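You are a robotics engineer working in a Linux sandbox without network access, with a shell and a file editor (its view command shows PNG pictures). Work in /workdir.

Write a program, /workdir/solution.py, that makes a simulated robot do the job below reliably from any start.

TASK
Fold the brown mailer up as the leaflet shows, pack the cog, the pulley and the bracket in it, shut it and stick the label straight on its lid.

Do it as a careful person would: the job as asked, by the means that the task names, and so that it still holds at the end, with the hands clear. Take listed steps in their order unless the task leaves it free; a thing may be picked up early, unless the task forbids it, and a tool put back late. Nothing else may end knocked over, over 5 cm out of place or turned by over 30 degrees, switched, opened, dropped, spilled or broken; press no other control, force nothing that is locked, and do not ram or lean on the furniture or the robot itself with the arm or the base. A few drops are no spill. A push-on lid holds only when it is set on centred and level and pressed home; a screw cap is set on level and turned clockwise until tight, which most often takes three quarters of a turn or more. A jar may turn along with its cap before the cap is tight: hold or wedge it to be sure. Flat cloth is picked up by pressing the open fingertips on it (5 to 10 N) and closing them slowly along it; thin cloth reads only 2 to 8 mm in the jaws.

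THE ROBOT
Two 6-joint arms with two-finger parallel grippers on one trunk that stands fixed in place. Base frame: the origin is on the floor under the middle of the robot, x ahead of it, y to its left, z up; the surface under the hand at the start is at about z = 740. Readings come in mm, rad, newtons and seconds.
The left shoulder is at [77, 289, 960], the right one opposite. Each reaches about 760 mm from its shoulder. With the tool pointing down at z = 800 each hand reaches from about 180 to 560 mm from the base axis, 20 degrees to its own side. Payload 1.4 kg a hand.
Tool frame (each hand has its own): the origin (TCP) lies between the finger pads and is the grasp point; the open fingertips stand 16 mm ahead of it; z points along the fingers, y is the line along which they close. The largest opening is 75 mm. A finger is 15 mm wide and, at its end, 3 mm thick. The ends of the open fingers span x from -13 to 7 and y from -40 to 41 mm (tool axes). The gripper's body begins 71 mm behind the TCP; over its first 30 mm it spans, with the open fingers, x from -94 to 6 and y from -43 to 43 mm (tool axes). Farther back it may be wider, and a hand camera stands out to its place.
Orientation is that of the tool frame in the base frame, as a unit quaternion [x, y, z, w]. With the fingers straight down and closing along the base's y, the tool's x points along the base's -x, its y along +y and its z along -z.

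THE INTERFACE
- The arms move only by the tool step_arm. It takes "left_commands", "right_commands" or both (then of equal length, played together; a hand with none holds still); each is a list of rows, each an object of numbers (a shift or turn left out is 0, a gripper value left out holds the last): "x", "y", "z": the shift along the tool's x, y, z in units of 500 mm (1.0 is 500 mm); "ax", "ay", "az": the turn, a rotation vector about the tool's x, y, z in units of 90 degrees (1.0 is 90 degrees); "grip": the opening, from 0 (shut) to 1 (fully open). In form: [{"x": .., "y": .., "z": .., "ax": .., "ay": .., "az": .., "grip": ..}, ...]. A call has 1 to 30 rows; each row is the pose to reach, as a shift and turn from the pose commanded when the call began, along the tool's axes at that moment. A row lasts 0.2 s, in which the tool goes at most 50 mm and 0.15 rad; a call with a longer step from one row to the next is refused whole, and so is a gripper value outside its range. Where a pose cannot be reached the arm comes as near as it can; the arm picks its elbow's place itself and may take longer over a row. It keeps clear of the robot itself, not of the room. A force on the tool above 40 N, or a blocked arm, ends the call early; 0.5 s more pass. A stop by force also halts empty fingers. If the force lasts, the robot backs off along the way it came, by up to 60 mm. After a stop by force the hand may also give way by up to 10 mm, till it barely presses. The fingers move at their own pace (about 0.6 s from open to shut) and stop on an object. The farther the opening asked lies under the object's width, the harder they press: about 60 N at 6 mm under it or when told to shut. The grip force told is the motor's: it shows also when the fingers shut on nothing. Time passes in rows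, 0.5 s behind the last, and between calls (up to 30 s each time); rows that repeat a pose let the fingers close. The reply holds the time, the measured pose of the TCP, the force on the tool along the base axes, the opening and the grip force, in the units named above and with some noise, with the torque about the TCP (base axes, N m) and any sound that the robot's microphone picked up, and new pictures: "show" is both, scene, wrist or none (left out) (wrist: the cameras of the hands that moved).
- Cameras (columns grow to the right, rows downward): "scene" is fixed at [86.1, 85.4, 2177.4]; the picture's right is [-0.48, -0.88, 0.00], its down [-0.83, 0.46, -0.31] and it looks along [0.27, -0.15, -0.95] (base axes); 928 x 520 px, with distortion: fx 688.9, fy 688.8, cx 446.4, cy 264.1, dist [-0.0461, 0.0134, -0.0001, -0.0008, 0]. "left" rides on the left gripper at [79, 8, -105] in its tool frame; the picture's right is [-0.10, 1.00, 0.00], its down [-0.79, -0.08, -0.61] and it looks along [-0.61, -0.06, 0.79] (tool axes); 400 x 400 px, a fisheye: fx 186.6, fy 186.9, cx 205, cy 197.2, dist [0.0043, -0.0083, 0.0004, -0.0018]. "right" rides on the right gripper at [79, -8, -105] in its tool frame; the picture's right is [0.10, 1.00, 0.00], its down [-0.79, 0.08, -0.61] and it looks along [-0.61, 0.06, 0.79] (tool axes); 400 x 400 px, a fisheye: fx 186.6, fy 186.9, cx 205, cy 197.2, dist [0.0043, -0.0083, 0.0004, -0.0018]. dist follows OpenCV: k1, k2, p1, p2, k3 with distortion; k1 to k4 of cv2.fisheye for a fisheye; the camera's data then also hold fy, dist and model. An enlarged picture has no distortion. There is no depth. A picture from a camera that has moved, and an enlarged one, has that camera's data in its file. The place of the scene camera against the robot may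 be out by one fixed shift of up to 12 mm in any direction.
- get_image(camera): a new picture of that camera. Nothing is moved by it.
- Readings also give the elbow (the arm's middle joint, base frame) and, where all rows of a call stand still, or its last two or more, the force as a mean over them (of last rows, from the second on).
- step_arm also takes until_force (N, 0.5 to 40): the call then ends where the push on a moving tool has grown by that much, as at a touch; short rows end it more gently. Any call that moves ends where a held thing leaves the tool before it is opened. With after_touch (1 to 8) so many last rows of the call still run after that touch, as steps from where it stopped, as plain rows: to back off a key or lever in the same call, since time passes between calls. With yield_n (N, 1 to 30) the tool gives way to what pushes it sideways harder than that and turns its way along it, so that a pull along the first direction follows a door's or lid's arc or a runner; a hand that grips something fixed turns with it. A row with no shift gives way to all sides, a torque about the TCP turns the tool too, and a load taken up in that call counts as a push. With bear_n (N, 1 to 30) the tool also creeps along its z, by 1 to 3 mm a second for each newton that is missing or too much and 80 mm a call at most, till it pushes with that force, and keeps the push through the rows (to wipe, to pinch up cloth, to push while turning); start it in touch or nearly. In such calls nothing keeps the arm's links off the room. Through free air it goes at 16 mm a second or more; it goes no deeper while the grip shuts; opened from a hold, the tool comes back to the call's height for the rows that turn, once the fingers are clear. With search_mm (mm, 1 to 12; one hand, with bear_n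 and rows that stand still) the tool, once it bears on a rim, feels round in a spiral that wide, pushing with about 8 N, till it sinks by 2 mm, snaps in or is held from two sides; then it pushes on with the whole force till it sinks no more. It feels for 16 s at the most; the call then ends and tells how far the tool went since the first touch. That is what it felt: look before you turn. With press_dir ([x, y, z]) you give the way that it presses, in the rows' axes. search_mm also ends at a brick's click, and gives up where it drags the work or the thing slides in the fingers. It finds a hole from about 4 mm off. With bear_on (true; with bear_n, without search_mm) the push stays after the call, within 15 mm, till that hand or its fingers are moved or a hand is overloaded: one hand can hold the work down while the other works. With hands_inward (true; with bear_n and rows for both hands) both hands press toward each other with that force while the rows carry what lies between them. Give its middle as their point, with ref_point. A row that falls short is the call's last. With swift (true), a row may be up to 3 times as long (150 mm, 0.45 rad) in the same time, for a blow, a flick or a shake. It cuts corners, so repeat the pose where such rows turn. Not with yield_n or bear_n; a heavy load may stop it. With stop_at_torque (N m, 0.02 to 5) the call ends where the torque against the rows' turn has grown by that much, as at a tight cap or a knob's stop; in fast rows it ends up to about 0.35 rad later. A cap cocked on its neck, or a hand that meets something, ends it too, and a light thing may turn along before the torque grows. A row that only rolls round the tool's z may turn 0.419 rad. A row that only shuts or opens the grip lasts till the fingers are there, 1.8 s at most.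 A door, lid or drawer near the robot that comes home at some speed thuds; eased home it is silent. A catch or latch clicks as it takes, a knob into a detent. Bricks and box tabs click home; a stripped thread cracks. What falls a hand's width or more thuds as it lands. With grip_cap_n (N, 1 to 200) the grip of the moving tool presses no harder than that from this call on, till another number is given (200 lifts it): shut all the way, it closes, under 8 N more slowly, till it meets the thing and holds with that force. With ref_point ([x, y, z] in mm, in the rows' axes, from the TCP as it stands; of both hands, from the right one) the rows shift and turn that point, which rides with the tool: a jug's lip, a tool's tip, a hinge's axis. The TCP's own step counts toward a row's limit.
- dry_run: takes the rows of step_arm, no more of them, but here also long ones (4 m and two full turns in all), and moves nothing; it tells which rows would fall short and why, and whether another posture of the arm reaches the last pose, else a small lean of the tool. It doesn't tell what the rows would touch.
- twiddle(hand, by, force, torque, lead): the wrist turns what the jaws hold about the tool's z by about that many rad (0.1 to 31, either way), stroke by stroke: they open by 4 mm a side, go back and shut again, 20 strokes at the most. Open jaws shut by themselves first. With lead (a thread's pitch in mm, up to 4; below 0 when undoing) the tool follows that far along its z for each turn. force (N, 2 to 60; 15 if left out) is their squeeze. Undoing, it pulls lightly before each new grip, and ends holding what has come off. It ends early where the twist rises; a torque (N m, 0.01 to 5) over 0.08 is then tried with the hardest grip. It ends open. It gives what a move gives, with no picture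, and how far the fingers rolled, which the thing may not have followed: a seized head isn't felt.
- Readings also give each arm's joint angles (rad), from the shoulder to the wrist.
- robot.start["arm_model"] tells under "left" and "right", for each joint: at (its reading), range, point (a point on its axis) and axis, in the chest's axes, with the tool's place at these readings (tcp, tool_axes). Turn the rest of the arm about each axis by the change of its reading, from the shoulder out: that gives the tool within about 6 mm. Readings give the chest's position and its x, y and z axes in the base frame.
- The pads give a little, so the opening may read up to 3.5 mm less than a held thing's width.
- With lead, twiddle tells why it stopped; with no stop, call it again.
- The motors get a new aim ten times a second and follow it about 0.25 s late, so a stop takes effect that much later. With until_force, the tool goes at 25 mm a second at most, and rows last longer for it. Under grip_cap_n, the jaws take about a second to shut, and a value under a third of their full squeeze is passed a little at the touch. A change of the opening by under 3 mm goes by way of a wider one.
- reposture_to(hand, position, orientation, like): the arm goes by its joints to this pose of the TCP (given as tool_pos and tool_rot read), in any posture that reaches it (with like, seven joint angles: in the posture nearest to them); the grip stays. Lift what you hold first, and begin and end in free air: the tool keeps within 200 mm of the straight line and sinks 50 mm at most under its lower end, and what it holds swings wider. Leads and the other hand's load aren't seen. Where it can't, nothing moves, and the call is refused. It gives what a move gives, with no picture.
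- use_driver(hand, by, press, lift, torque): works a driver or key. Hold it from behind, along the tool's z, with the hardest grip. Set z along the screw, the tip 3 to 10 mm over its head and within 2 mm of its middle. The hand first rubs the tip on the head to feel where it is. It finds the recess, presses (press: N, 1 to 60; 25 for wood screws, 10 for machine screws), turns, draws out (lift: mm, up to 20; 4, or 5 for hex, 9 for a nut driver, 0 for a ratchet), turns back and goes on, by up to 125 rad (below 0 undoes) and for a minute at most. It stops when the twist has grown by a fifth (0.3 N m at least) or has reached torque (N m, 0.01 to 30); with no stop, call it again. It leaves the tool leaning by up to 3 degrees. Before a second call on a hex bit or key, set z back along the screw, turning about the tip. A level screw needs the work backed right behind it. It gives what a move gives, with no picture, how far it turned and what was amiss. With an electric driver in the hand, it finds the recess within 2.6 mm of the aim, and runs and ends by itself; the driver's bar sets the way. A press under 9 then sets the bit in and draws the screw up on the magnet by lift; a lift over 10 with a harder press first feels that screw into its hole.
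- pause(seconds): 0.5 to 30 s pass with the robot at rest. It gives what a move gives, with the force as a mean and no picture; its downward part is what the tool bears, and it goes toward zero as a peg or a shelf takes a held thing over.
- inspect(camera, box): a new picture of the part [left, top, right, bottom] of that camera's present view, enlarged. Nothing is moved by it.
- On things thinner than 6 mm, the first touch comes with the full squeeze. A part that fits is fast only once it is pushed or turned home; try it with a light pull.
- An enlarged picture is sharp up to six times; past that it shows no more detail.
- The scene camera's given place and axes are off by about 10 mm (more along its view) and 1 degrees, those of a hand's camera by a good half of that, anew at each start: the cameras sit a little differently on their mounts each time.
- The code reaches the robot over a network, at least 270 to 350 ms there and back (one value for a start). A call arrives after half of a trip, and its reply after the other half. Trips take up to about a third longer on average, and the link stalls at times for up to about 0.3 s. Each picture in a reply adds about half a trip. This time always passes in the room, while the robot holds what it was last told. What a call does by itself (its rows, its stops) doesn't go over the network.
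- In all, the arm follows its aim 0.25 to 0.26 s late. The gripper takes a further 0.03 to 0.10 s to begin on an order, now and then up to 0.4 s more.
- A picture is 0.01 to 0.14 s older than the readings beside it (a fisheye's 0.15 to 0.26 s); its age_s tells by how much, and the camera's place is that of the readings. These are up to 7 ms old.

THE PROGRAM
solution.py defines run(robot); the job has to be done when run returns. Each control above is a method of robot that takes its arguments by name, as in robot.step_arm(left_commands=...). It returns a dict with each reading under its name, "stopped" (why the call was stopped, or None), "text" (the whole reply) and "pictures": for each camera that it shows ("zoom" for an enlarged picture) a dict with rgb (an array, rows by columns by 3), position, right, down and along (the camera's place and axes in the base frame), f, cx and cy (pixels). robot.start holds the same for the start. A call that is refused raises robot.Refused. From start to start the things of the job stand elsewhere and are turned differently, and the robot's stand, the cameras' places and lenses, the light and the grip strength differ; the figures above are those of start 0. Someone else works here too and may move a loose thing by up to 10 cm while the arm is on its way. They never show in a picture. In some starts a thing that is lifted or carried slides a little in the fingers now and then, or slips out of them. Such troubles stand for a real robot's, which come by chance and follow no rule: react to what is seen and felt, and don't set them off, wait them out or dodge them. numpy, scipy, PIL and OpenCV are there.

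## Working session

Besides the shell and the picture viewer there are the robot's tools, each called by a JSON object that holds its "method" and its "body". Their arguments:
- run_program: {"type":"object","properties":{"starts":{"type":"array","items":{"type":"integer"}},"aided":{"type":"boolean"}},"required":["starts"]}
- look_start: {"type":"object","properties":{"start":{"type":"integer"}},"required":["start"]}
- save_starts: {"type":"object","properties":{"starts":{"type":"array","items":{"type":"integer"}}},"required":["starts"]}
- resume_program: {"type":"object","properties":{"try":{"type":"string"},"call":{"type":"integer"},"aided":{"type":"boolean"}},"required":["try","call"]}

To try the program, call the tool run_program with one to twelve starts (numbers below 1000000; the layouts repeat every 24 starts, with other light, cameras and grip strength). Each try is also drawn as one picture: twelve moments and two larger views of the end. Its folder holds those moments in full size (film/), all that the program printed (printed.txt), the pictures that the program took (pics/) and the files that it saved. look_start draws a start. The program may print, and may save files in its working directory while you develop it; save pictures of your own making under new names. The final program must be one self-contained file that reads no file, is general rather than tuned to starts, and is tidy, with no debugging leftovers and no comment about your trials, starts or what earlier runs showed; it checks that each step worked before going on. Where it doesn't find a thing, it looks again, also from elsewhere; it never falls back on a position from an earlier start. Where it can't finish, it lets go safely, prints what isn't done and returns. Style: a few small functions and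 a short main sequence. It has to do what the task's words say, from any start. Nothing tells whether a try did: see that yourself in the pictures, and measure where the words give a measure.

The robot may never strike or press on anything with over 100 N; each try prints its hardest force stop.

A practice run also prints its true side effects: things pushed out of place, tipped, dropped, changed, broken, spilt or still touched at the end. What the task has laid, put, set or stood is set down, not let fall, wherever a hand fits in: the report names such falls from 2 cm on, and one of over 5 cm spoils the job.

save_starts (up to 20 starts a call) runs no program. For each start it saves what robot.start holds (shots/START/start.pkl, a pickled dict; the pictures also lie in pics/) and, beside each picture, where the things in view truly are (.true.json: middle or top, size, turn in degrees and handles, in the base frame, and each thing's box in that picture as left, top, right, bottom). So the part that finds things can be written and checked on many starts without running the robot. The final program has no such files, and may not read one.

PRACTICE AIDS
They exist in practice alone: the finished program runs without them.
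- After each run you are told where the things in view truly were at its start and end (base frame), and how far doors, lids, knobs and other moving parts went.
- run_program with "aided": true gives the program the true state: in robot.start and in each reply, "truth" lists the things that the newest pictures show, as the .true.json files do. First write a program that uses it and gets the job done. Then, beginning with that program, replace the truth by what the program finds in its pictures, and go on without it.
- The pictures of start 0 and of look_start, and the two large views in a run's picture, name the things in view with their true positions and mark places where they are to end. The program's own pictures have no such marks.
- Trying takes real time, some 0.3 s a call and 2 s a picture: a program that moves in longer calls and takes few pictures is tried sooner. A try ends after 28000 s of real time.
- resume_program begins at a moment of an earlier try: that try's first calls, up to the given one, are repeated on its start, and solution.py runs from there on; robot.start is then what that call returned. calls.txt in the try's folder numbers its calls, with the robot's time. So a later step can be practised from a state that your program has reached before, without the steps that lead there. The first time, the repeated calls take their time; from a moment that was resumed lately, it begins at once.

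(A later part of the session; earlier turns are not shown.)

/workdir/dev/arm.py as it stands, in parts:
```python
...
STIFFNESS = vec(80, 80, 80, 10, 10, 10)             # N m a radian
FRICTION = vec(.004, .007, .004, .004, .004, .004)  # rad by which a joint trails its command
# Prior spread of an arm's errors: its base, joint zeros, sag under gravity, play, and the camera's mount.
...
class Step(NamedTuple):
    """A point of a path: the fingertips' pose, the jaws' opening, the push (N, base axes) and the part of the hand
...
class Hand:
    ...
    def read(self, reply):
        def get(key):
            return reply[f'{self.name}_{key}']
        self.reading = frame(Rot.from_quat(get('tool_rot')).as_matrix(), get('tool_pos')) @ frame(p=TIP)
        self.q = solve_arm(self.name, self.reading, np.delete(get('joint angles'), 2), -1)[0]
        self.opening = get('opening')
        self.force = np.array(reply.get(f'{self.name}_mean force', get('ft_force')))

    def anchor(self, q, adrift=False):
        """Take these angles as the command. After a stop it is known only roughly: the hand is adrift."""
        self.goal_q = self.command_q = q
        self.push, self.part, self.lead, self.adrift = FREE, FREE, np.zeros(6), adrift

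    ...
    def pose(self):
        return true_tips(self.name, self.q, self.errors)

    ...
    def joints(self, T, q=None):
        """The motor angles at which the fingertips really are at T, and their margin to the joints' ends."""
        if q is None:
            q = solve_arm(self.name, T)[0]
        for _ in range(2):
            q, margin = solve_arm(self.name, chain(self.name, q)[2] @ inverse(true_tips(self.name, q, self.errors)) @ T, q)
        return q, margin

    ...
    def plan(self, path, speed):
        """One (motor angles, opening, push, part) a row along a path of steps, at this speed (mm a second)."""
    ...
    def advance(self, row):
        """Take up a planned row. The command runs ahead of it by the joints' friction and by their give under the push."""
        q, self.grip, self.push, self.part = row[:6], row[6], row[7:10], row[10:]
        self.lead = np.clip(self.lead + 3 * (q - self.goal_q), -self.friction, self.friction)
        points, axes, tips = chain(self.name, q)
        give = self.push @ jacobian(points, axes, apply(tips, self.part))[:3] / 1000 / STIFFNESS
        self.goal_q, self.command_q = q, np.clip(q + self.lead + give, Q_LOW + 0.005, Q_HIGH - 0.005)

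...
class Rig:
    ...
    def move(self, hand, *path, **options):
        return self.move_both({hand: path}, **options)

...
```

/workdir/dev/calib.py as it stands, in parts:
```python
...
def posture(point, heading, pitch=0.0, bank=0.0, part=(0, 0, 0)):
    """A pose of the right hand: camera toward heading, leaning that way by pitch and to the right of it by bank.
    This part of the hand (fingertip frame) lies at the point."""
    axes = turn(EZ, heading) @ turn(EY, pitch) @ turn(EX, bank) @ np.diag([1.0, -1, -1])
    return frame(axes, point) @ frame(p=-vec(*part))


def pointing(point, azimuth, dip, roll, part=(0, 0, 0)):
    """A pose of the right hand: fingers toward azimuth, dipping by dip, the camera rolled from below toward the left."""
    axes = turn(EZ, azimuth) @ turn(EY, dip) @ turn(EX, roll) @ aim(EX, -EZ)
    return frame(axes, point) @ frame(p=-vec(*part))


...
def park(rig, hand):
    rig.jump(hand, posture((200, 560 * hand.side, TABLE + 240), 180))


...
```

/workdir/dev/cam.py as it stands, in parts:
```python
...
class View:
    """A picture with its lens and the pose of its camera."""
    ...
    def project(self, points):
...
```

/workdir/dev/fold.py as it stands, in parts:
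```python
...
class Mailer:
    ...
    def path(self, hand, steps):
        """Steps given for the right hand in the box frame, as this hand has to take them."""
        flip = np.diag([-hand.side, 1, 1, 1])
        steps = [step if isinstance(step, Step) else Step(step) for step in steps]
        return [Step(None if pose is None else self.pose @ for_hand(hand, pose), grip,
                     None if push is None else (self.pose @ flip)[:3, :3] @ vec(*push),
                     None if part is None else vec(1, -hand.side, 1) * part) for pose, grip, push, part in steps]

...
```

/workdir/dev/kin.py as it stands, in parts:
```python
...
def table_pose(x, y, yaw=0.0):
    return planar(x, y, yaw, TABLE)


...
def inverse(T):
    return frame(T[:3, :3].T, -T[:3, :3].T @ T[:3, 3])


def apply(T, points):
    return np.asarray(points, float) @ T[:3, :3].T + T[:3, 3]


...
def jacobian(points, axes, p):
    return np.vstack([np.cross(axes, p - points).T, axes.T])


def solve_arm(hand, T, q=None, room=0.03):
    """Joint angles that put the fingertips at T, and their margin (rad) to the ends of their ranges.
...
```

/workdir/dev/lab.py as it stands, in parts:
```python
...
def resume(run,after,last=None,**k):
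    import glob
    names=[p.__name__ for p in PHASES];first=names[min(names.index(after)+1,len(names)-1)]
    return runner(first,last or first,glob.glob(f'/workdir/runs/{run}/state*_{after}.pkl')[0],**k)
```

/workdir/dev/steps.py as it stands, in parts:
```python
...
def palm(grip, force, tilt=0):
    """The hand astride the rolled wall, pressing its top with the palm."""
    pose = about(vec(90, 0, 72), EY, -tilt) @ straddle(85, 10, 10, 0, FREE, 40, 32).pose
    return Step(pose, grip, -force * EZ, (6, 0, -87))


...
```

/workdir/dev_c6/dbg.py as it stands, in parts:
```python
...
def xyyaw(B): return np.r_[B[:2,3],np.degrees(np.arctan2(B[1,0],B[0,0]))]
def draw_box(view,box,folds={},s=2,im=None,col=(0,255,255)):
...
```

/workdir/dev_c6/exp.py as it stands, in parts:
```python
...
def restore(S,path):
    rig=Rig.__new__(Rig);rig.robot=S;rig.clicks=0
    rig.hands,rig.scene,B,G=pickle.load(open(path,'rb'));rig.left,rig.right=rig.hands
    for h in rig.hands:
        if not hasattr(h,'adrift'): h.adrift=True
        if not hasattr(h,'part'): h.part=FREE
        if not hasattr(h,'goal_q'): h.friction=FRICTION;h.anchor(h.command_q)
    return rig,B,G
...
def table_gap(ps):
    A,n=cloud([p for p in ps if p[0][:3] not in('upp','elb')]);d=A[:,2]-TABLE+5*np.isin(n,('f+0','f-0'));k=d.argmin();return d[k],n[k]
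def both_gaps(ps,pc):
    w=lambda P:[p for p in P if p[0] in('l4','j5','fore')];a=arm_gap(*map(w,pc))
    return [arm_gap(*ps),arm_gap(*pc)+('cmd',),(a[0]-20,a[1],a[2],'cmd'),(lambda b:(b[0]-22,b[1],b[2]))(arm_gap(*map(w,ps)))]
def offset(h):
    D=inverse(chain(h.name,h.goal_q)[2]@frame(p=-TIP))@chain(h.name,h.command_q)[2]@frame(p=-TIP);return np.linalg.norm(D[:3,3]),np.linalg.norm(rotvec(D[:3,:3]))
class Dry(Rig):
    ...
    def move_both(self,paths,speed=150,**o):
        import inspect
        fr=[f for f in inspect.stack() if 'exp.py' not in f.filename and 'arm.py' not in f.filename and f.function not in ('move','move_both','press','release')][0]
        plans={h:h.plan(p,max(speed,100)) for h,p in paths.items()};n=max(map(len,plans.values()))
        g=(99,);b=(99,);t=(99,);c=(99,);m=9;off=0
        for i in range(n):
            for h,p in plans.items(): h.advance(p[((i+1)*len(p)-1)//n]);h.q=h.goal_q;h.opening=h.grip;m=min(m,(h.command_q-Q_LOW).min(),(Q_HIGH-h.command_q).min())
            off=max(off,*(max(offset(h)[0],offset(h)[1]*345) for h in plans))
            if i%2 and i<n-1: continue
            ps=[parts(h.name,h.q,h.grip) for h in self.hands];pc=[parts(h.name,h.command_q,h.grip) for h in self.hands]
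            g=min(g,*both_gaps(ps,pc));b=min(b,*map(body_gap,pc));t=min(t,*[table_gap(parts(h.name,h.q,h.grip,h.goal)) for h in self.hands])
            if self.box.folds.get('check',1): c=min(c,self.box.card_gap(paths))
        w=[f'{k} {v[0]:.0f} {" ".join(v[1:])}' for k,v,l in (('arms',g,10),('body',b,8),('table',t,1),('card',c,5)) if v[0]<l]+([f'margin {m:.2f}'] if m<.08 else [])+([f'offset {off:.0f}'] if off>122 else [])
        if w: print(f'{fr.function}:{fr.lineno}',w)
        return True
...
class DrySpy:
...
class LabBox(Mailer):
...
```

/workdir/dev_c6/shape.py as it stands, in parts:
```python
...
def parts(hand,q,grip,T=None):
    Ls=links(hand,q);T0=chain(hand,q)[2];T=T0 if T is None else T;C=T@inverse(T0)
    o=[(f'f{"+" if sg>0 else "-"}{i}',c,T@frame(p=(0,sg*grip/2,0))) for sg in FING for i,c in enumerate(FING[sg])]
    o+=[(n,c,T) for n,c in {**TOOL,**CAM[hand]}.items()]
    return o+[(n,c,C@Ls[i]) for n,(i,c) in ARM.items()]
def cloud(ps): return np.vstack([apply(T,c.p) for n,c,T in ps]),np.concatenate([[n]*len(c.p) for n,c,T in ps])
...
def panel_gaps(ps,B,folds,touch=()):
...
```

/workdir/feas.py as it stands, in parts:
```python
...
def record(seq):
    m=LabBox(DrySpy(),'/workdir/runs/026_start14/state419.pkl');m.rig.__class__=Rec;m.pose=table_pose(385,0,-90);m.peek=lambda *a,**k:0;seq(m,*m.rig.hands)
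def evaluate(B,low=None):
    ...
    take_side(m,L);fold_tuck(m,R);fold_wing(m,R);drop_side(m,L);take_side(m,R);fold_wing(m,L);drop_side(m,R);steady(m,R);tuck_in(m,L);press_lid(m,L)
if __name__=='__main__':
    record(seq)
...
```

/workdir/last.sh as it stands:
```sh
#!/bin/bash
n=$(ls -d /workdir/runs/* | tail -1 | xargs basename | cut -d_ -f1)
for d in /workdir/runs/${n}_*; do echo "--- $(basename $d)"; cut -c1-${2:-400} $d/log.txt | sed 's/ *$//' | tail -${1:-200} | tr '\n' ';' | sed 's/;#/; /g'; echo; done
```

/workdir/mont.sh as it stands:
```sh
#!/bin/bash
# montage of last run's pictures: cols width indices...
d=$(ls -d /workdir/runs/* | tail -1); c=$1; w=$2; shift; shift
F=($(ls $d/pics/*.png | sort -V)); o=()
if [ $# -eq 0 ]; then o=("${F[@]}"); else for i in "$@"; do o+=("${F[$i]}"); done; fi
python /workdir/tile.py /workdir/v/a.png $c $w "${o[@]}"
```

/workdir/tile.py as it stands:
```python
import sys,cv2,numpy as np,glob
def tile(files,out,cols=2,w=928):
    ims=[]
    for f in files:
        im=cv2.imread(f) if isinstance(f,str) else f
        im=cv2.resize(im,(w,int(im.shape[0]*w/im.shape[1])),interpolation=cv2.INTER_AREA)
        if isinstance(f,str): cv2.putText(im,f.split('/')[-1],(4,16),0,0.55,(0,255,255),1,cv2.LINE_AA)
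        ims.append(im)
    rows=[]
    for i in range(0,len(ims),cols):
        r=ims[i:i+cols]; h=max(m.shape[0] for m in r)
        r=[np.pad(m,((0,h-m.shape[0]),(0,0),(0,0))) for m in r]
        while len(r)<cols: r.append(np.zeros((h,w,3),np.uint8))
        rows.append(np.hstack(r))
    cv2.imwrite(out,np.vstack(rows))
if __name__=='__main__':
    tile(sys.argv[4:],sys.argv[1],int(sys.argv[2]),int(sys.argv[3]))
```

```bash
cd /workdir; cat > dev/dry.py <<'E'
from exp import *
from main import *
import main,inspect
class DryRig(Dry):
    def move_both(self,paths,speed=150,**o):
        fr=[f for f in inspect.stack() if 'dry.py' not in f.filename and 'arm.py' not in f.filename and f.function not in ('move','move_both','press','release')][0]
        key=f'{fr.function}:{fr.lineno}'
        plans={h:h.plan(p,max(speed,200)) for h,p in paths.items()};n=max(map(len,plans.values()))
        g=(99,);b=(99,);t=(99,);c=(99,);m=9;off=0;lean=0
        for i in range(n):
            for h,p in plans.items(): h.advance(p[((i+1)*len(p)-1)//n]);h.q=h.goal_q;h.opening=h.grip;m=min(m,(h.command_q-Q_LOW).min(),(Q_HIGH-h.command_q).min())
            off=max(off,*(max(offset(h)[0],offset(h)[1]*345) for h in plans))
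            if (i%3 or not self.full) and i<n-1: continue
            ps=[parts(h.name,h.q,h.grip) for h in self.hands];pc=[parts(h.name,h.command_q,h.grip) for h in self.hands]
            if self.low is not None: self.low+=[(key,apply(inverse(self.box.pose),cloud(p)[0])) for p in ps]
            g=min(g,*both_gaps(ps,pc));b=min(b,*map(body_gap,pc));t=min(t,*[table_gap(parts(h.name,h.q,h.grip,h.goal)) for h in self.hands])
            if self.full>1 and self.box.folds.get('check',1): c=min(c,self.box.card_gap(paths))
        w=[f'{k} {v[0]:.0f} {" ".join(v[1:])}' for k,v,l in (('arms',g,5),('body',b,3),('table',t,0),('card',c,3)) if v[0]<l]+([f'margin {m:.2f}'] if m<.028 else [])+([f'offset {off:.0f}'] if off>125 else [])
        if w: self.out.append(key+' '+', '.join(w))
        return True
class DryBox(Mailer):
    card_gap=LabBox.card_gap
    def expect(s,**k): s.folds.update({a.replace('_',' '):v for a,v in k.items()})
    def look(s,**k): s.expect(**k)
    def peek(s,*a,c=0,part=0,**k): s.expect(**k)
    def fine(s,a): pass
def dry(X,Y,phases,full=1,low=None,X2=None,folds={}):
    rig,_,_=restore(DrySpy(),'/workdir/runs/026_start14/state419.pkl');rig.__class__=DryRig
    for h in rig.hands: h.errors=h.errors*0;park(rig,h)
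    rig.out=[];rig.full=full;rig.low=low
    box=rig.box=DryBox(rig,table_pose(X,Y,-90));box.folds.update(folds)
    class T: upright=table_pose(X2 or X,Y,-90)
    try:
        for p in phases: (getattr(main,p) if isinstance(p,str) else p)(box,{'table':T})
    except Exception: rig.out.append(traceback.format_exc()[-300:])
    return rig.out
E
cat > t32.py <<'E'
import sys; sys.path.insert(0,'/workdir/dev')
from dry import *
from multiprocessing import Pool
P='walls overbend right_side right_lock left_side left_lock flaps shutting'.split()
def f(a): return dry(a[0],a[1],P,0,X2=a[2])
A=[(375,25,405),(375,100,405),(440,25,420),(440,100,420)]
for a,o in zip(A,Pool(2).map(f,A)): print(a,'; '.join(o))
E
time python t32.py
```

```text
(375, 25, 405) overbend_front:142 arms 2 f-2 body; overbend_front:142 arms 0 f-3 body; overbend:74 offset 125; fold_tuck:46 margin 0.03
(375, 100, 405) lift_flap:27 offset 129; lift_flap:32 offset 138; start_walls:81 offset 125; overbend_front:142 arms 2 f-2 body; overbend_front:142 arms 0 f-3 body; hold_back:217 margin 0.03; press_home:248 offset 131; press_home:248 offset 131; press_home:248 offset 131; press_home:248 offset 131; fold_ear:159 margin 0.03; fold_ear:163 margin 0.03; fold_ear:167 margin 0.03; fold_ear:159 margin 0.03; fold_ear:167 margin 0.03; hold_back:217 margin 0.03; fold_tuck:46 margin 0.03
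(440, 25, 420) regrip:16 margin 0.03; twist:47 margin 0.03; twist:47 margin 0.03; regrip:16 margin 0.03; twist:47 margin 0.03; twist:47 margin 0.03; twist:47 margin 0.03; twist:47 margin 0.03; regrip:16 margin 0.03; twist:47 margin 0.03; overbend_front:142 arms 2 f-2 body; overbend_front:142 arms 0 f-3 body; overbend:74 offset 127; hold_back:217 margin 0.03; press_home:248 offset 125; press_home:248 offset 125; press_home:248 offset 125; press_home:248 offset 125; hold_back:217 margin 0.03; fold_tuck:46 margin 0.03
(440, 100, 420) lift_flap:27 margin 0.03; lift_flap:27 margin 0.03, offset 139; lift_flap:30 offset 137; lift_flap:32 offset 149; regrip:16 margin 0.03; start_walls:75 margin 0.03; twist:47 margin 0.03; twist:47 margin 0.03; start_walls:81 margin 0.03; start_walls:81 margin 0.03, offset 137; regrip:16 margin 0.03; twist:47 margin 0.03; twist:47 margin 0.03; twist:47 margin 0.03; twist:47 margin 0.03; regrip:16 margin 0.03; start_walls:87 margin 0.03; twist:47 margin 0.03; overbend_front:142 arms 2 f-2 body; overbend_front:142 arms 0 f-3 body; overbend_back:117 margin 0.03; hold_back:217 margin 0.03; hold_back:217 margin 0.03; press_home:248 offset 135; press_home:248 offset 135; press_home:248 offset 135; press_home:248 offset 135; leave_back:224 margin 0.03; fold_ear:159 margin 0.03; fold_ear:163 margin 0.03; fold_ear:167 margin 0.03; fold_ear:159 margin 0.03; fold_ear:167 margin 0.03; hold_back:217 margin 0.03; leave_back:224 margin 0.03
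real	0m12.990s
user	0m24.755s
sys	0m0.275s
```

```bash
cd /workdir; grep -l blocked runs/*/log.txt | while read f; do echo $f $(grep blocked $f | head -3 | cut -c1-50); done; cat > t33.py <<'E'
import sys; sys.path.insert(0,'/workdir/dev')
from lab import *
box,job,_=pickle.load(open('runs/077_start3/state206_recalibrate.pkl','rb'))
print(xyyaw(box.pose))
def rep(tag,h,B,pose,push,part=FREE):
    box.pose=B;s=box.path(h,[Step(pose,0,push,part)])[0];q=h.joints(s.pose)[0];h.anchor(q);h.advance(np.r_[q,0,s.push,s.part]);print(tag,np.round(offset(h),2),h.command_q-q)
L,R=box.rig.hands;B=box.pose
rep('flap',R,B,FLAP_HOLD@np.eye(4) if 0 else FLAP_HOLD,-14*EZ)
B0=table_pose(385,0,-90)
rep('flap0',R,B0,FLAP_HOLD,vec(-5,0,-16))
rep('box0',L,B0,BOX_HOLD,-17*EZ)
rep('rear0',R,B0,REAR_HOLD,-19*EZ)
rep('back0',R,B0,posture((55, 113, 3), 0, 35, 0, (6, 0, 0)),-19*EZ)
p=palm(12,27);rep('palm0',R,B0,p.pose,p.push,p.part)
E
python t33.py
```

```text
runs/047_start14/log.txt #554 STOPPED stopped in row 3 (right hand): the ar #556 STOPPED stopped in row 17 (right hand): the a
runs/048_start14/log.txt #567 STOPPED stopped in row 3 (right hand): the ar
runs/053_start14/log.txt #430 STOPPED stopped in row 2 (left hand): the arm #431 STOPPED stopped in row 7 (left hand): the arm #432 STOPPED stopped in row 7 (left hand): the arm
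runs/057_start14/log.txt #597 STOP row 5 (left hand): the arm was blocked (
runs/078_start3/log.txt #225 STOP row 7 (right hand): the arm was blocked #226 STOP row 4 (right hand): the arm was blocked #229 STOP row 5 (right hand): the arm was blocked
[384.44 101.28 -91.74]
flap [135.36   0.36] [ 0.    0.11  0.06  0.18  0.1  -0.04]
flap0 [98.9   0.26] [ 0.02  0.1   0.05  0.11  0.11 -0.03]
box0 [108.41   0.35] [ 0.    0.09  0.06  0.2  -0.01 -0.01]
rear0 [86.13  0.25] [0.   0.1  0.06 0.08 0.08 0.  ]
back0 [108.66   0.31] [0.   0.12 0.07 0.11 0.11 0.  ]
palm0 [119.95   0.37] [ 0.    0.12  0.07  0.18 -0.04  0.  ]
```

```bash
cd /workdir; python - <<'E'
s=open('dev/arm.py').read()
s=s.replace("""        self.goal_q, self.command_q = q, np.clip(""","""        give /= max(1.0, np.linalg.norm(jacobian(points, axes, apply(tips, -TIP))[:3] @ give) / MOST_GIVE)
        self.goal_q, self.command_q = q, np.clip(""")
s=s.replace("""FRICTION = vec(""","""MOST_GIVE = 119.0                                   # mm; an arm farther from its command counts as blocked
FRICTION = vec(""")
open('dev/arm.py','w').write(s)
E
python t33.py
```

```text
[384.44 101.28 -91.74]
flap [117.11   0.31] [ 0.    0.09  0.06  0.16  0.09 -0.04]
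flap0 [98.9   0.26] [ 0.02  0.1   0.05  0.11  0.11 -0.03]
box0 [108.41   0.35] [ 0.    0.09  0.06  0.2  -0.01 -0.01]
rear0 [86.13  0.25] [0.   0.1  0.06 0.08 0.08 0.  ]
back0 [108.66   0.31] [0.   0.12 0.07 0.11 0.11 0.  ]
palm0 [115.7    0.36] [ 0.    0.11  0.07  0.17 -0.04  0.  ]
```

{"method": "resume_program", "body": {"try": "077_start3", "call": 206, "aided": true}}

```text
start 3: the program ran to its end; ended at 504 s after 78 calls; force stops 0; side effects: none; picture: runs/079_start3/film.png
truly, at the start (base frame, mm): brown mailer middle [515.0, 59.0, 741.0], turned 132.0 degrees; cog middle [479.0, 294.0, 748.0], turned 91.0 degrees; brown mailer inside top [512.0, 56.0, 743.0], turned 132.0 degrees; pulley middle [322.0, 489.0, 748.0], turned 100.0 degrees; bracket middle [592.0, 302.0, 748.0], turned 154.0 degrees; label middle [358.0, -309.0, 815.0], turned -75.0 degrees; brown mailer right lid wing middle [318.0, 24.0, 741.0], turned to 0.0 degrees (shut 90.0, open 0.0); brown mailer tuck flap middle [330.0, -109.0, 741.0], turned to -0.0 degrees (shut 90.0, open 0.0); brown mailer lid middle [390.0, -55.0, 741.0], turned to -0.0 degrees (shut 90.0, open 0.0); brown mailer right inner wall middle [380.0, 208.0, 741.0], turned to -0.0 degrees (shut 90.0, open 0.0); brown mailer right back ear middle [377.0, 86.0, 741.0], turned to 0.0 degrees (shut 90.0, open 0.0); brown mailer right wall top middle [404.0, 181.0, 741.0], turned to -0.0 degrees (shut 90.0, open 0.0); brown mailer back wall middle [452.0, 1.0, 741.0], turned to -0.0 degrees (shut 90.0, open 0.0); brown mailer right outer wall middle [429.0, 153.0, 741.0], turned to -0.0 degrees (shut 90.0, open 0.0); brown mailer left lid wing middle [462.0, -134.0, 741.0], turned to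 0.0 degrees (shut 90.0, open 0.0); brown mailer right front ear middle [501.0, 199.0, 741.0], turned to -0.0 degrees (shut 90.0, open 0.0)
truly, at the end (base frame, mm): brown mailer middle [405.0, 103.0, 768.0], turned -88.0 degrees; cog middle [470.0, 451.0, 748.0], turned 111.0 degrees; brown mailer inside top [409.0, 103.0, 767.0], turned -88.0 degrees; pulley middle [322.0, 489.0, 748.0], turned 100.0 degrees; bracket middle [628.0, 356.0, 748.0], turned -110.0 degrees; label middle [358.0, -309.0, 815.0], turned -75.0 degrees; brown mailer left front ear middle [358.0, 213.0, 827.0], turned to -17.7 degrees (shut 90.0, open 0.0); brown mailer left inner wall middle [410.0, 297.0, 787.0], turned to 29.9 degrees (shut 90.0, open 0.0); brown mailer left wall top middle [400.0, 267.0, 769.0], turned to 9.2 degrees (shut 90.0, open 0.0); brown mailer right inner wall middle [422.0, -89.0, 789.0], turned to 29.2 degrees (shut 90.0, open 0.0); brown mailer left outer wall middle [401.0, 230.0, 768.0], turned to -0.0 degrees (shut 90.0, open 0.0); brown mailer right front ear middle [364.0, -10.0, 828.0], turned to -19.1 degrees (shut 90.0, open 0.0); brown mailer right wall top middle [410.0, -62.0, 769.0], turned to 13.8 degrees (shut 90.0, open 0.0); brown mailer right outer wall middle [408.0, -25.0, 768.0], turned to 0.0 degrees (shut 90.0, open 0.0); brown mailer left back ear middle [478.0, 217.0, 742.0], turned to 0.3 degrees (shut 90.0, open 0.0); brown mailer front wall middle [368.0, 102.0, 827.0], turned to 72.8 degrees (shut 90.0, open 0.0)
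truly, parts that move: brown mailer right lid wing turns from 90 (shut) to 0 (open) degrees: 0 at the start, 0 to 0.7 on the way, 0.6 at the end; brown mailer tuck flap turns from 90 (shut) to 0 (open) degrees: -0 at the start, -0 to 0.4 on the way, 0.3 at the end; brown mailer lid turns from 90 (shut) to 0 (open) degrees: -0 at the start, -0 to 5.8 on the way, 0.2 at the end; brown mailer right inner wall turns from 90 (shut) to 0 (open) degrees: -0 at the start, -0 to 60.9 on the way, 29.2 at the end; brown mailer right back ear turns from 90 (shut) to 0 (open) degrees: 0 at the start, 0 to 0.3 on the way, 0.3 at the end; brown mailer right wall top turns from 90 (shut) to 0 (open) degrees: -0 at the start, -0 to 35.5 on the way, 13.8 at the end; brown mailer back wall turns from 90 (shut) to 0 (open) degrees: -0 at the start, -0.3 to 79 on the way, 31.6 at the end; brown mailer right outer wall turns from 90 (shut) to 0 (open) degrees: -0 at the start, -0.1 to 1.6 on the way, 0 at the end
```

```bash
cd /workdir; ./last.sh
```

```text
--- 079_start3
#209 walls; 222 start_walls RI=30 RT=15  (432 0); 253 start_walls LI=38 LT=9 X=377 Y=91 Z=4 back=41 front=26 tilt=4 yaw=-89; 255 walls X=397 Y=95 Z=2 tilt=2; 255 == walls 165s; 259 overbend_front LI=33 Z=0 back=32 tilt=0; 265 overbend_front LFE=-24 RFE=-24 front=82  !RFE+21 !LFE+24; 280 overbend_back LFE=-18 LI=36 LO=2 LT=12 RFE=-19 X=400 Y=97 front=73  !LFE+18 !RFE+20; 284 overbend LI=30 LO=-0 LT=9 X=405 Y=103 Z=27 tilt=30 ERR (6.2 -6.4 -0.6) !LFE+18 !LI+14 !RFE+20 !front+11 (122 0.2); 284 FAIL main:73 overbend lab:23 look fold:68 look arm.Failed: the mailer is not to be seen as it should be;
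```

```bash
cd /workdir; cat > solution.py <<'E'
import sys; sys.path.insert(0,'/workdir/dev')
from lab import *
run=resume('079_start3','walls',peek=('overbend',))
E
```

```text
(no output)
```

{"method": "resume_program", "body": {"try": "079_start3", "call": 255, "aided": true}}

```text
start 3: the program ran to its end; ended at 509 s after 39 calls; force stops 0; side effects: none; picture: runs/080_start3/film.png
truly, at the start (base frame, mm): brown mailer middle [515.0, 59.0, 741.0], turned 132.0 degrees; cog middle [479.0, 294.0, 748.0], turned 91.0 degrees; brown mailer inside top [512.0, 56.0, 743.0], turned 132.0 degrees; pulley middle [322.0, 489.0, 748.0], turned 100.0 degrees; bracket middle [592.0, 302.0, 748.0], turned 154.0 degrees; label middle [358.0, -309.0, 815.0], turned -75.0 degrees; brown mailer right lid wing middle [318.0, 24.0, 741.0], turned to 0.0 degrees (shut 90.0, open 0.0); brown mailer tuck flap middle [330.0, -109.0, 741.0], turned to -0.0 degrees (shut 90.0, open 0.0); brown mailer lid middle [390.0, -55.0, 741.0], turned to -0.0 degrees (shut 90.0, open 0.0); brown mailer right inner wall middle [380.0, 208.0, 741.0], turned to -0.0 degrees (shut 90.0, open 0.0); brown mailer right back ear middle [377.0, 86.0, 741.0], turned to 0.0 degrees (shut 90.0, open 0.0); brown mailer right wall top middle [404.0, 181.0, 741.0], turned to -0.0 degrees (shut 90.0, open 0.0); brown mailer back wall middle [452.0, 1.0, 741.0], turned to -0.0 degrees (shut 90.0, open 0.0); brown mailer right outer wall middle [429.0, 153.0, 741.0], turned to -0.0 degrees (shut 90.0, open 0.0); brown mailer left lid wing middle [462.0, -134.0, 741.0], turned to 0.0 degrees (shut 90.0, open 0.0); brown mailer right front ear middle [501.0, 199.0, 741.0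], turned to -0.0 degrees (shut 90.0, open 0.0)
truly, at the end (base frame, mm): brown mailer middle [400.0, 97.0, 767.0], turned -88.0 degrees; cog middle [470.0, 451.0, 748.0], turned 111.0 degrees; brown mailer inside top [405.0, 98.0, 766.0], turned -88.0 degrees; pulley middle [322.0, 489.0, 748.0], turned 100.0 degrees; bracket middle [628.0, 356.0, 748.0], turned -110.0 degrees; label middle [358.0, -309.0, 815.0], turned -75.0 degrees; brown mailer left front ear middle [352.0, 207.0, 826.0], turned to -22.6 degrees (shut 90.0, open 0.0); brown mailer left inner wall middle [404.0, 292.0, 786.0], turned to 29.6 degrees (shut 90.0, open 0.0); brown mailer left wall top middle [395.0, 262.0, 768.0], turned to 9.1 degrees (shut 90.0, open 0.0); brown mailer right inner wall middle [419.0, -94.0, 788.0], turned to 29.4 degrees (shut 90.0, open 0.0); brown mailer left outer wall middle [396.0, 225.0, 767.0], turned to -0.0 degrees (shut 90.0, open 0.0); brown mailer right front ear middle [359.0, -15.0, 826.0], turned to -23.8 degrees (shut 90.0, open 0.0); brown mailer right wall top middle [407.0, -67.0, 768.0], turned to 13.9 degrees (shut 90.0, open 0.0); brown mailer right outer wall middle [405.0, -30.0, 767.0], turned to 0.0 degrees (shut 90.0, open 0.0); brown mailer left back ear middle [474.0, 213.0, 742.0], turned to -0.2 degrees (shut 90.0, open 0.0); brown mailer front wall middle [364.0, 96.0, 825.0], turned to 76.0 degrees (shut 90.0, open 0.0)
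truly, parts that move: brown mailer right lid wing turns from 90 (shut) to 0 (open) degrees: 0 at the start, 0 to 1 on the way, 0.8 at the end; brown mailer tuck flap turns from 90 (shut) to 0 (open) degrees: -0 at the start, -0 to 0.4 on the way, 0.3 at the end; brown mailer lid turns from 90 (shut) to 0 (open) degrees: -0 at the start, -0 to 6.6 on the way, 0.1 at the end; brown mailer right inner wall turns from 90 (shut) to 0 (open) degrees: -0 at the start, -0 to 60.9 on the way, 29.4 at the end; brown mailer right back ear turns from 90 (shut) to 0 (open) degrees: 0 at the start, 0 to 0.4 on the way, 0.4 at the end; brown mailer right wall top turns from 90 (shut) to 0 (open) degrees: -0 at the start, -0 to 35.5 on the way, 13.9 at the end; brown mailer back wall turns from 90 (shut) to 0 (open) degrees: -0 at the start, -0.3 to 76.7 on the way, 30.7 at the end; brown mailer right outer wall turns from 90 (shut) to 0 (open) degrees: -0 at the start, -0.1 to 1.6 on the way, 0 at the end
```

```bash
cd /workdir; ./last.sh; ./mont.sh 4 330
```

```text
--- 080_start3
#259 overbend_front LI=33 Z=0 back=31 tilt=0; 262  . hook 55 -9 35 | 56 -9 38 | F 1 -6 8 | 44.3 LFE=-9 RFE=-9 front=139; 264  . hook 55 -5 29 | 56 -5 33 | F 2 -6 17 | 44.3 LFE=-26 RFE=-26 front=147; 266  . hook 55 -2 25 | 56 -3 29 | F 1 -6 15 | 44.3 LFE=-47 RFE=-47 front=153; 268 overbend_front LFE=-28 RFE=-28 front=86  !LFE+29 !RFE+26 !lid+6; 274  . tilted LFE=-23 LI=40 LO=-2 LT=12 X=383 Z=31 tilt=29; 277  . flat LI=37 LO=1 X=392 Y=94 Z=1 tilt=0; 279  . 100 60 26 164 | 58 18 163 | F 1 -3 -1 | 0.0 RFE=-24 X=401 Y=92 yaw=-87; 281  . 125 60 3 75 | 63 -13 69 | F -0 0 1 | 0.0 X=410; 283  . 133 60 16 44 | 67 -9 30 | F 1 -3 0 | 0.0 X=408; 285  . 146 60 7 35 | 79 -34 4 | F -1 1 -1 | 0.0 front=76; 287  . 152 60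 3 30 | 77 -36 1 | F -1 4 6 | 0.0; 290 overbend_back X=396 yaw=-89  !LFE+23 !RFE+24; 294 overbend LI=30 LT=9 X=400 Y=97 Z=26 tilt=29 ERR (5.9 -5.6 -0.5) !LFE+23 !LI+14 !RFE+24 !front+8 (151 0.1); 294 FAIL main:73 overbend lab:23 look fold:68 look arm.Failed: the mailer is not to be seen as it should be;
```

View /workdir/v/a.png

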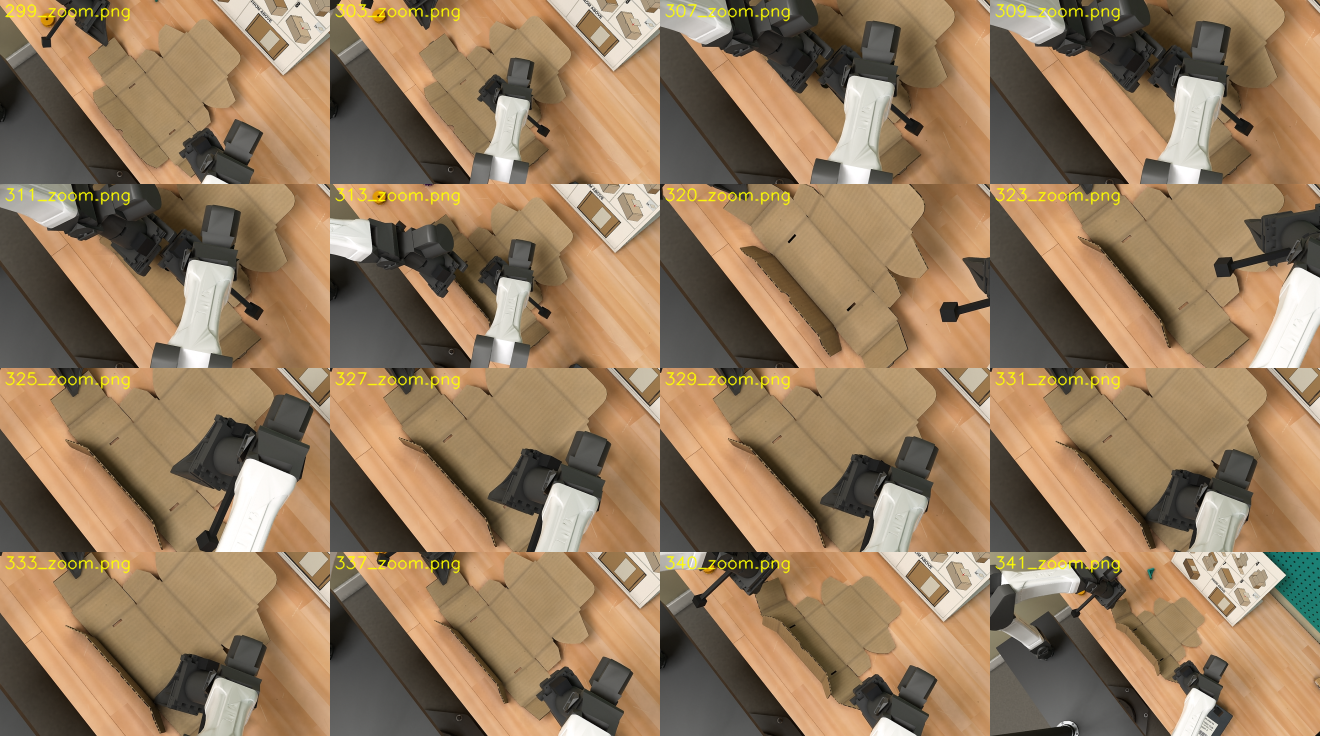

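```bash
cd /workdir; ./mont.sh 2 660 6 7; awk '/^#27[2-7] /,/^box/' runs/080_start3/full.txt | grep  -e '^#' -e right_tool -e right_joint -e ^box | cut -c1-230
```

```text
#272 step_arm {'right_commands': 27}
right_tool_pos: [564.8, -73.5, 904.6]
right_tool_rot: [0.211, 0.907, 0.361, 0.051]
right_joint angles: [0.201, 0.925, 0.0, 0.998, 0.756, 0.962, 0.805]
box[394, 91, 742] -89 t0 LFE=-28 LI=36 LO=2 LT=12 RW=1
#273 step_arm {'left_commands': 9}
right_tool_pos: [565.1, -73.8, 904.9]
right_tool_rot: [0.211, 0.907, 0.361, 0.05]
right_joint angles: [0.201, 0.927, 0.0, 0.993, 0.763, 0.962, 0.803]
box[383, 90, 772] -89 t29 LFE=-23 LI=40 LO=-2 LT=12 RW=1
#274 inspect {'camera': 'scene', 'box': [357, 176, 501, 315]}
box[383, 90, 772] -89 t29 LFE=-23 LI=40 LO=-2 LT=12 RW=1
#275 step_arm {'right_commands': 5}
right_tool_pos: [542.4, 26.7, 919.7]
right_tool_rot: [0.211, 0.905, 0.365, 0.05]
right_joint angles: [0.396, 0.923, 0.0, 0.962, 0.682, 1.052, 1.012]
box[383, 90, 772] -89 t29 back=31 LFE=-23 LI=40 LO=-2 LT=12 RW=1
#276 step_arm {'left_commands': 9}
right_tool_pos: [542.1, 27.1, 919.1]
right_tool_rot: [0.212, 0.906, 0.364, 0.049]
right_joint angles: [0.398, 0.925, 0.0, 0.962, 0.682, 1.052, 1.012]
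box[392, 94, 742] -89 t0 LBE=-1 LFE=-23 LI=37 LO=1 LT=12 RW=1
#277 inspect {'camera': 'scene', 'box': [357, 176, 501, 315]}
box[392, 94, 742] -89 t0 LBE=-1 LFE=-23 LI=37 LO=1 LT=12 RW=1
```

View /workdir/v/a.png

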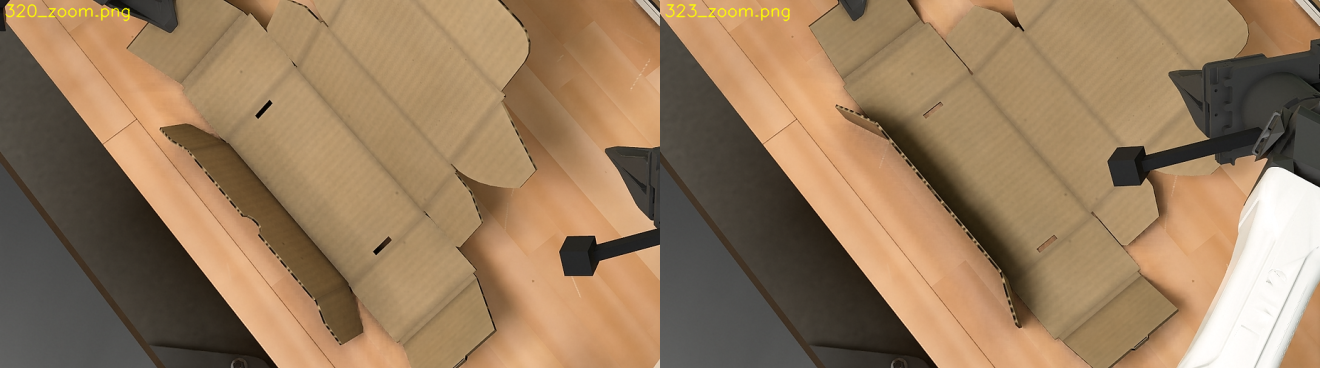

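```bash
cd /workdir; cat > ov.py <<'E'
# overlay: ov.py run state.pkl call pic [folds]
import sys; sys.path.insert(0,'/workdir/dev')
from lab import *
import glob
def readings(run,call):
    t=open(f'runs/{run}/full.txt').read();t=t[:t.index(f'#{call+1} ')] if f'#{call+1} ' in t else t;r={}
    for k,v in re.findall(r'^((?:left|right)_[\w ]+): (.*)$',t,re.M): r[k]=eval(v)
    return r
def loadview(p,rig=None):
    j=json.load(open(p[:-4]+'.json'));j['rgb']=cv2.imread(p)[...,::-1];v=View(j)
    if rig: v.pose=rig.scene_error@v.pose
    return v
def draw_hands(v,im,rig,s):
    for h in rig.hands:
        for n,c,T in parts(h.name,h.q,h.opening,h.pose):
            if n[:2] in('f+','f-','ca'):
                px=v.project(apply(T,c.v));cv2.polylines(im,[cv2.convexHull(np.int32(((px+.5)*s-.5)*16))],True,(0,255,0),1,cv2.LINE_AA,4)
if __name__=='__main__':
    run,state,call,pic=sys.argv[1:5]
    box,job,_=pickle.load(open(glob.glob(f'runs/{state}*')[0],'rb'));r=readings(run,int(call))
    for h in box.rig.hands: h.read(r);print(h.name,h.reading[:3,3],h.pose[:3,3],apply(inverse(box.pose),h.pose[:3,3]))
    v=loadview(glob.glob(f'runs/{run}/pics/{pic}*.png')[0],box.rig)
    im=draw_box(v,box.pose,{**box.folds,**eval(sys.argv[5] if len(sys.argv)>5 else '{}')},1.5);draw_hands(v,im,box.rig,1.5);cv2.imwrite('v/a.png',im)
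E
python ov.py 080_start3 079_start3/state255 277 323 "dict(back=31,front=86)"
```

```text
left [387.3  287.38 779.66] [387.62 285.3  775.99] [-192.01   -7.6    35.99]
right [545.99  37.31 907.41] [545.3   27.65 901.27] [ 66.05 149.39 161.27]
```

View /workdir/v/a.png

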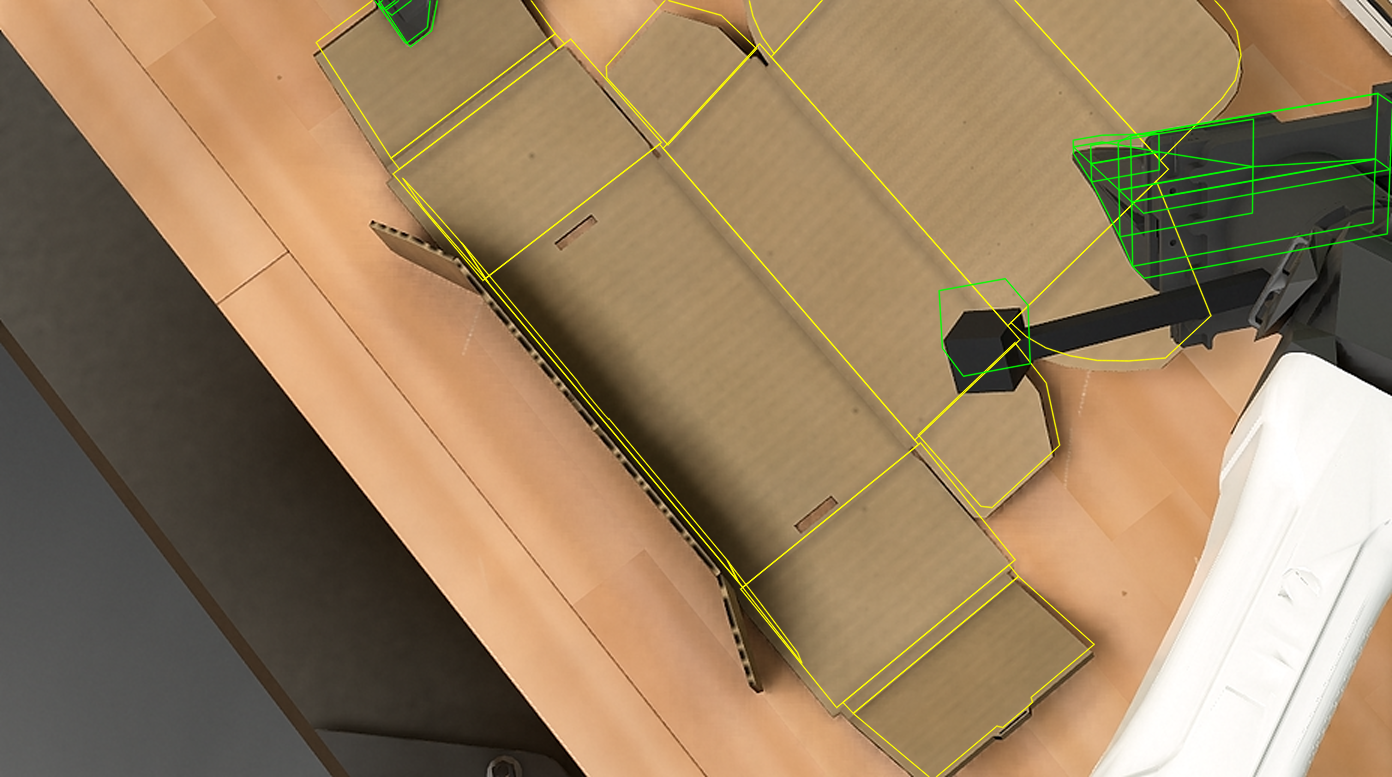

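```bash
cd /workdir; cat > t34.py <<'E'
import sys; sys.path.insert(0,'/workdir/dev')
from dry import *
def behind(a,lean,x=45,radius=None):
    radius = radius or np.interp(a, (62, 100, 125, 133), (180, 165, 88, 56))
    tip = arc(arc((x, HALF_DEPTH, 1.4), radius, a, EY), 3, a - 90, EY)
    return pointing(tip, *lean, (6, 0, 0))
for a,opts in ((53,[(az,d,r) for az in (165,175,185) for d in (0,12,25) for r in (100,125)]),(80,[(az,d,r) for az in (180,190) for d in (20,35) for r in (90,110)]),(100,[(195,45,80),(190,40,80),(185,40,80)])):
  for lean in opts:
    T=behind(a,lean);ms=[]
    for X,Y in ((405,0),(425,0),(405,100),(425,100)):
        B=table_pose(X,Y,-90);q,m=solve_arm('right',B@T);ms.append(m)
    g=min(panel_gaps([p for p in parts('right',q,0,B@T) if p[0][:3] not in('f+0','f-0')],B,dict(back=a,front=80))+[(99,'')])
    print(a,lean,np.round(ms,2),q.round(1),f'{g[0]:.0f}',g[1],'slope %.2f'%(-T[:3,2]@arc(FREE,1,a+90,EY)))
E
python t34.py
```

```text
53 (165, 0, 100) [0.31 0.31 0.31 0.31] [ 0.3  1.3  1.1 -0.9  0.6  1.7] -1 f-1~lid slope 0.21
53 (165, 0, 125) [-0.03 -0.03 -0.05 -0.05] [ 0.3  1.3  1.2 -0.8  0.6  2. ] -1 body~right wing slope 0.21
53 (165, 12, 100) [0.41 0.41 0.58 0.57] [ 0.3  1.2  1.1 -0.4  0.6  1.4] -1 f+1~tuck slope 0.33
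53 (165, 12, 125) [0.34 0.35 0.18 0.19] [ 0.3  1.2  1.2 -0.4  0.6  1.9] -1 body~right wing slope 0.33
53 (165, 25, 100) [0.56 0.55 0.69 0.51] [0.3 1.1 0.9 0.2 0.7 1.2] -1 f+1~tuck slope 0.44
53 (165, 25, 125) [0.55 0.55 0.44 0.45] [0.3 1.1 1.1 0.1 0.7 1.6] -1 f-1~tuck slope 0.44
53 (175, 0, 100) [0.18 0.17 0.31 0.31] [ 0.3  1.5  0.8 -0.7  0.4  1.7] -1 f+1~tuck slope 0.07
53 (175, 0, 125) [-0.   -0.   -0.03 -0.03] [ 0.3  1.5  0.8 -0.6  0.4  2. ] -1 f-2~right wing slope 0.07
53 (175, 12, 100) [0.27 0.26 0.41 0.29] [0.3 1.4 0.7 0.  0.4 1.3] -1 f+1~tuck slope 0.19
53 (175, 12, 125) [0.26 0.26 0.34 0.35] [ 0.3  1.3  0.8 -0.1  0.4  1.7] -1 body~right wing slope 0.19
53 (175, 25, 100) [ 0.36  0.02  0.23 -0.01] [0.3 1.4 0.4 0.5 0.6 1. ] -1 f+1~tuck slope 0.32
53 (175, 25, 125) [0.45 0.18 0.41 0.03] [0.3 1.4 0.4 0.6 0.6 1.4] -1 f+1~tuck slope 0.32
53 (185, 0, 100) [ 0.01  0.01  0.07 -0.06] [ 0.3  1.6  0.4 -0.4  0.3  1.7] -1 f+1~tuck slope -0.07
53 (185, 0, 125) [ 0.01 -0.01 -0.   -0.04] [ 0.3  1.6  0.4 -0.4  0.3  2. ] 3 f+1~tuck slope -0.07
53 (185, 12, 100) [-0.03 -0.07 -0.01 -0.09] [0.3 1.5 0.4 0.1 0.4 1.2] -1 f+1~tuck slope 0.06
53 (185, 12, 125) [-0.01 -0.06  0.01 -0.06] [0.3 1.5 0.4 0.2 0.3 1.6] -1 f+1~tuck slope 0.06
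53 (185, 25, 100) [-0.08 -0.14 -0.09 -0.16] [0.3 1.4 0.4 0.5 0.5 1. ] -1 f+1~tuck slope 0.19
53 (185, 25, 125) [-0.05 -0.11 -0.06 -0.13] [0.3 1.4 0.4 0.5 0.5 1.4] -1 f-1~tuck slope 0.19
80 (180, 20, 90) [0.35 0.35 0.47 0.46] [0.4 1.  1.1 0.3 0.5 0.8] -1 f+1~tuck slope 0.06
80 (180, 20, 110) [0.35 0.35 0.46 0.45] [0.3 1.  1.2 0.2 0.5 1.2] -1 f-1~tuck slope 0.06
80 (180, 35, 90) [0.61 0.5  0.57 0.33] [0.4 1.1 0.7 0.8 0.7 0.6] -1 f-1~tuck slope 0.10
80 (180, 35, 110) [0.6  0.58 0.65 0.45] [0.4 1.  0.9 0.7 0.7 1. ] -1 f-1~tuck slope 0.10
80 (190, 20, 90) [0.28 0.   0.36 0.02] [0.4 1.3 0.4 0.9 0.4 0.5] 2 f+1~tuck slope -0.10
80 (190, 20, 110) [0.31 0.01 0.36 0.07] [0.3 1.3 0.5 0.9 0.4 0.8] 3 f-1~tuck slope -0.10
80 (190, 35, 90) [ 0.15 -0.02  0.   -0.06] [0.4 1.2 0.4 1.  0.7 0.5] -0 f+1~tuck slope -0.04
80 (190, 35, 110) [ 0.24 -0.01  0.02 -0.04] [0.4 1.3 0.4 1.  0.6 0.8] 2 f-1~tuck slope -0.04
100 (195, 45, 80) [0.35 0.23 0.31 0.01] [0.5 1.2 0.4 1.3 0.8 0.2] 6 f+1~tuck slope -0.30
100 (190, 40, 80) [0.53 0.44 0.63 0.42] [0.5 1.  0.8 1.  0.7 0.3] 5 f+1~tuck slope -0.24
100 (185, 40, 80) [0.69 0.61 0.75 0.62] [0.5 0.9 1.  0.8 0.8 0.4] 4 f+1~tuck slope -0.18
```

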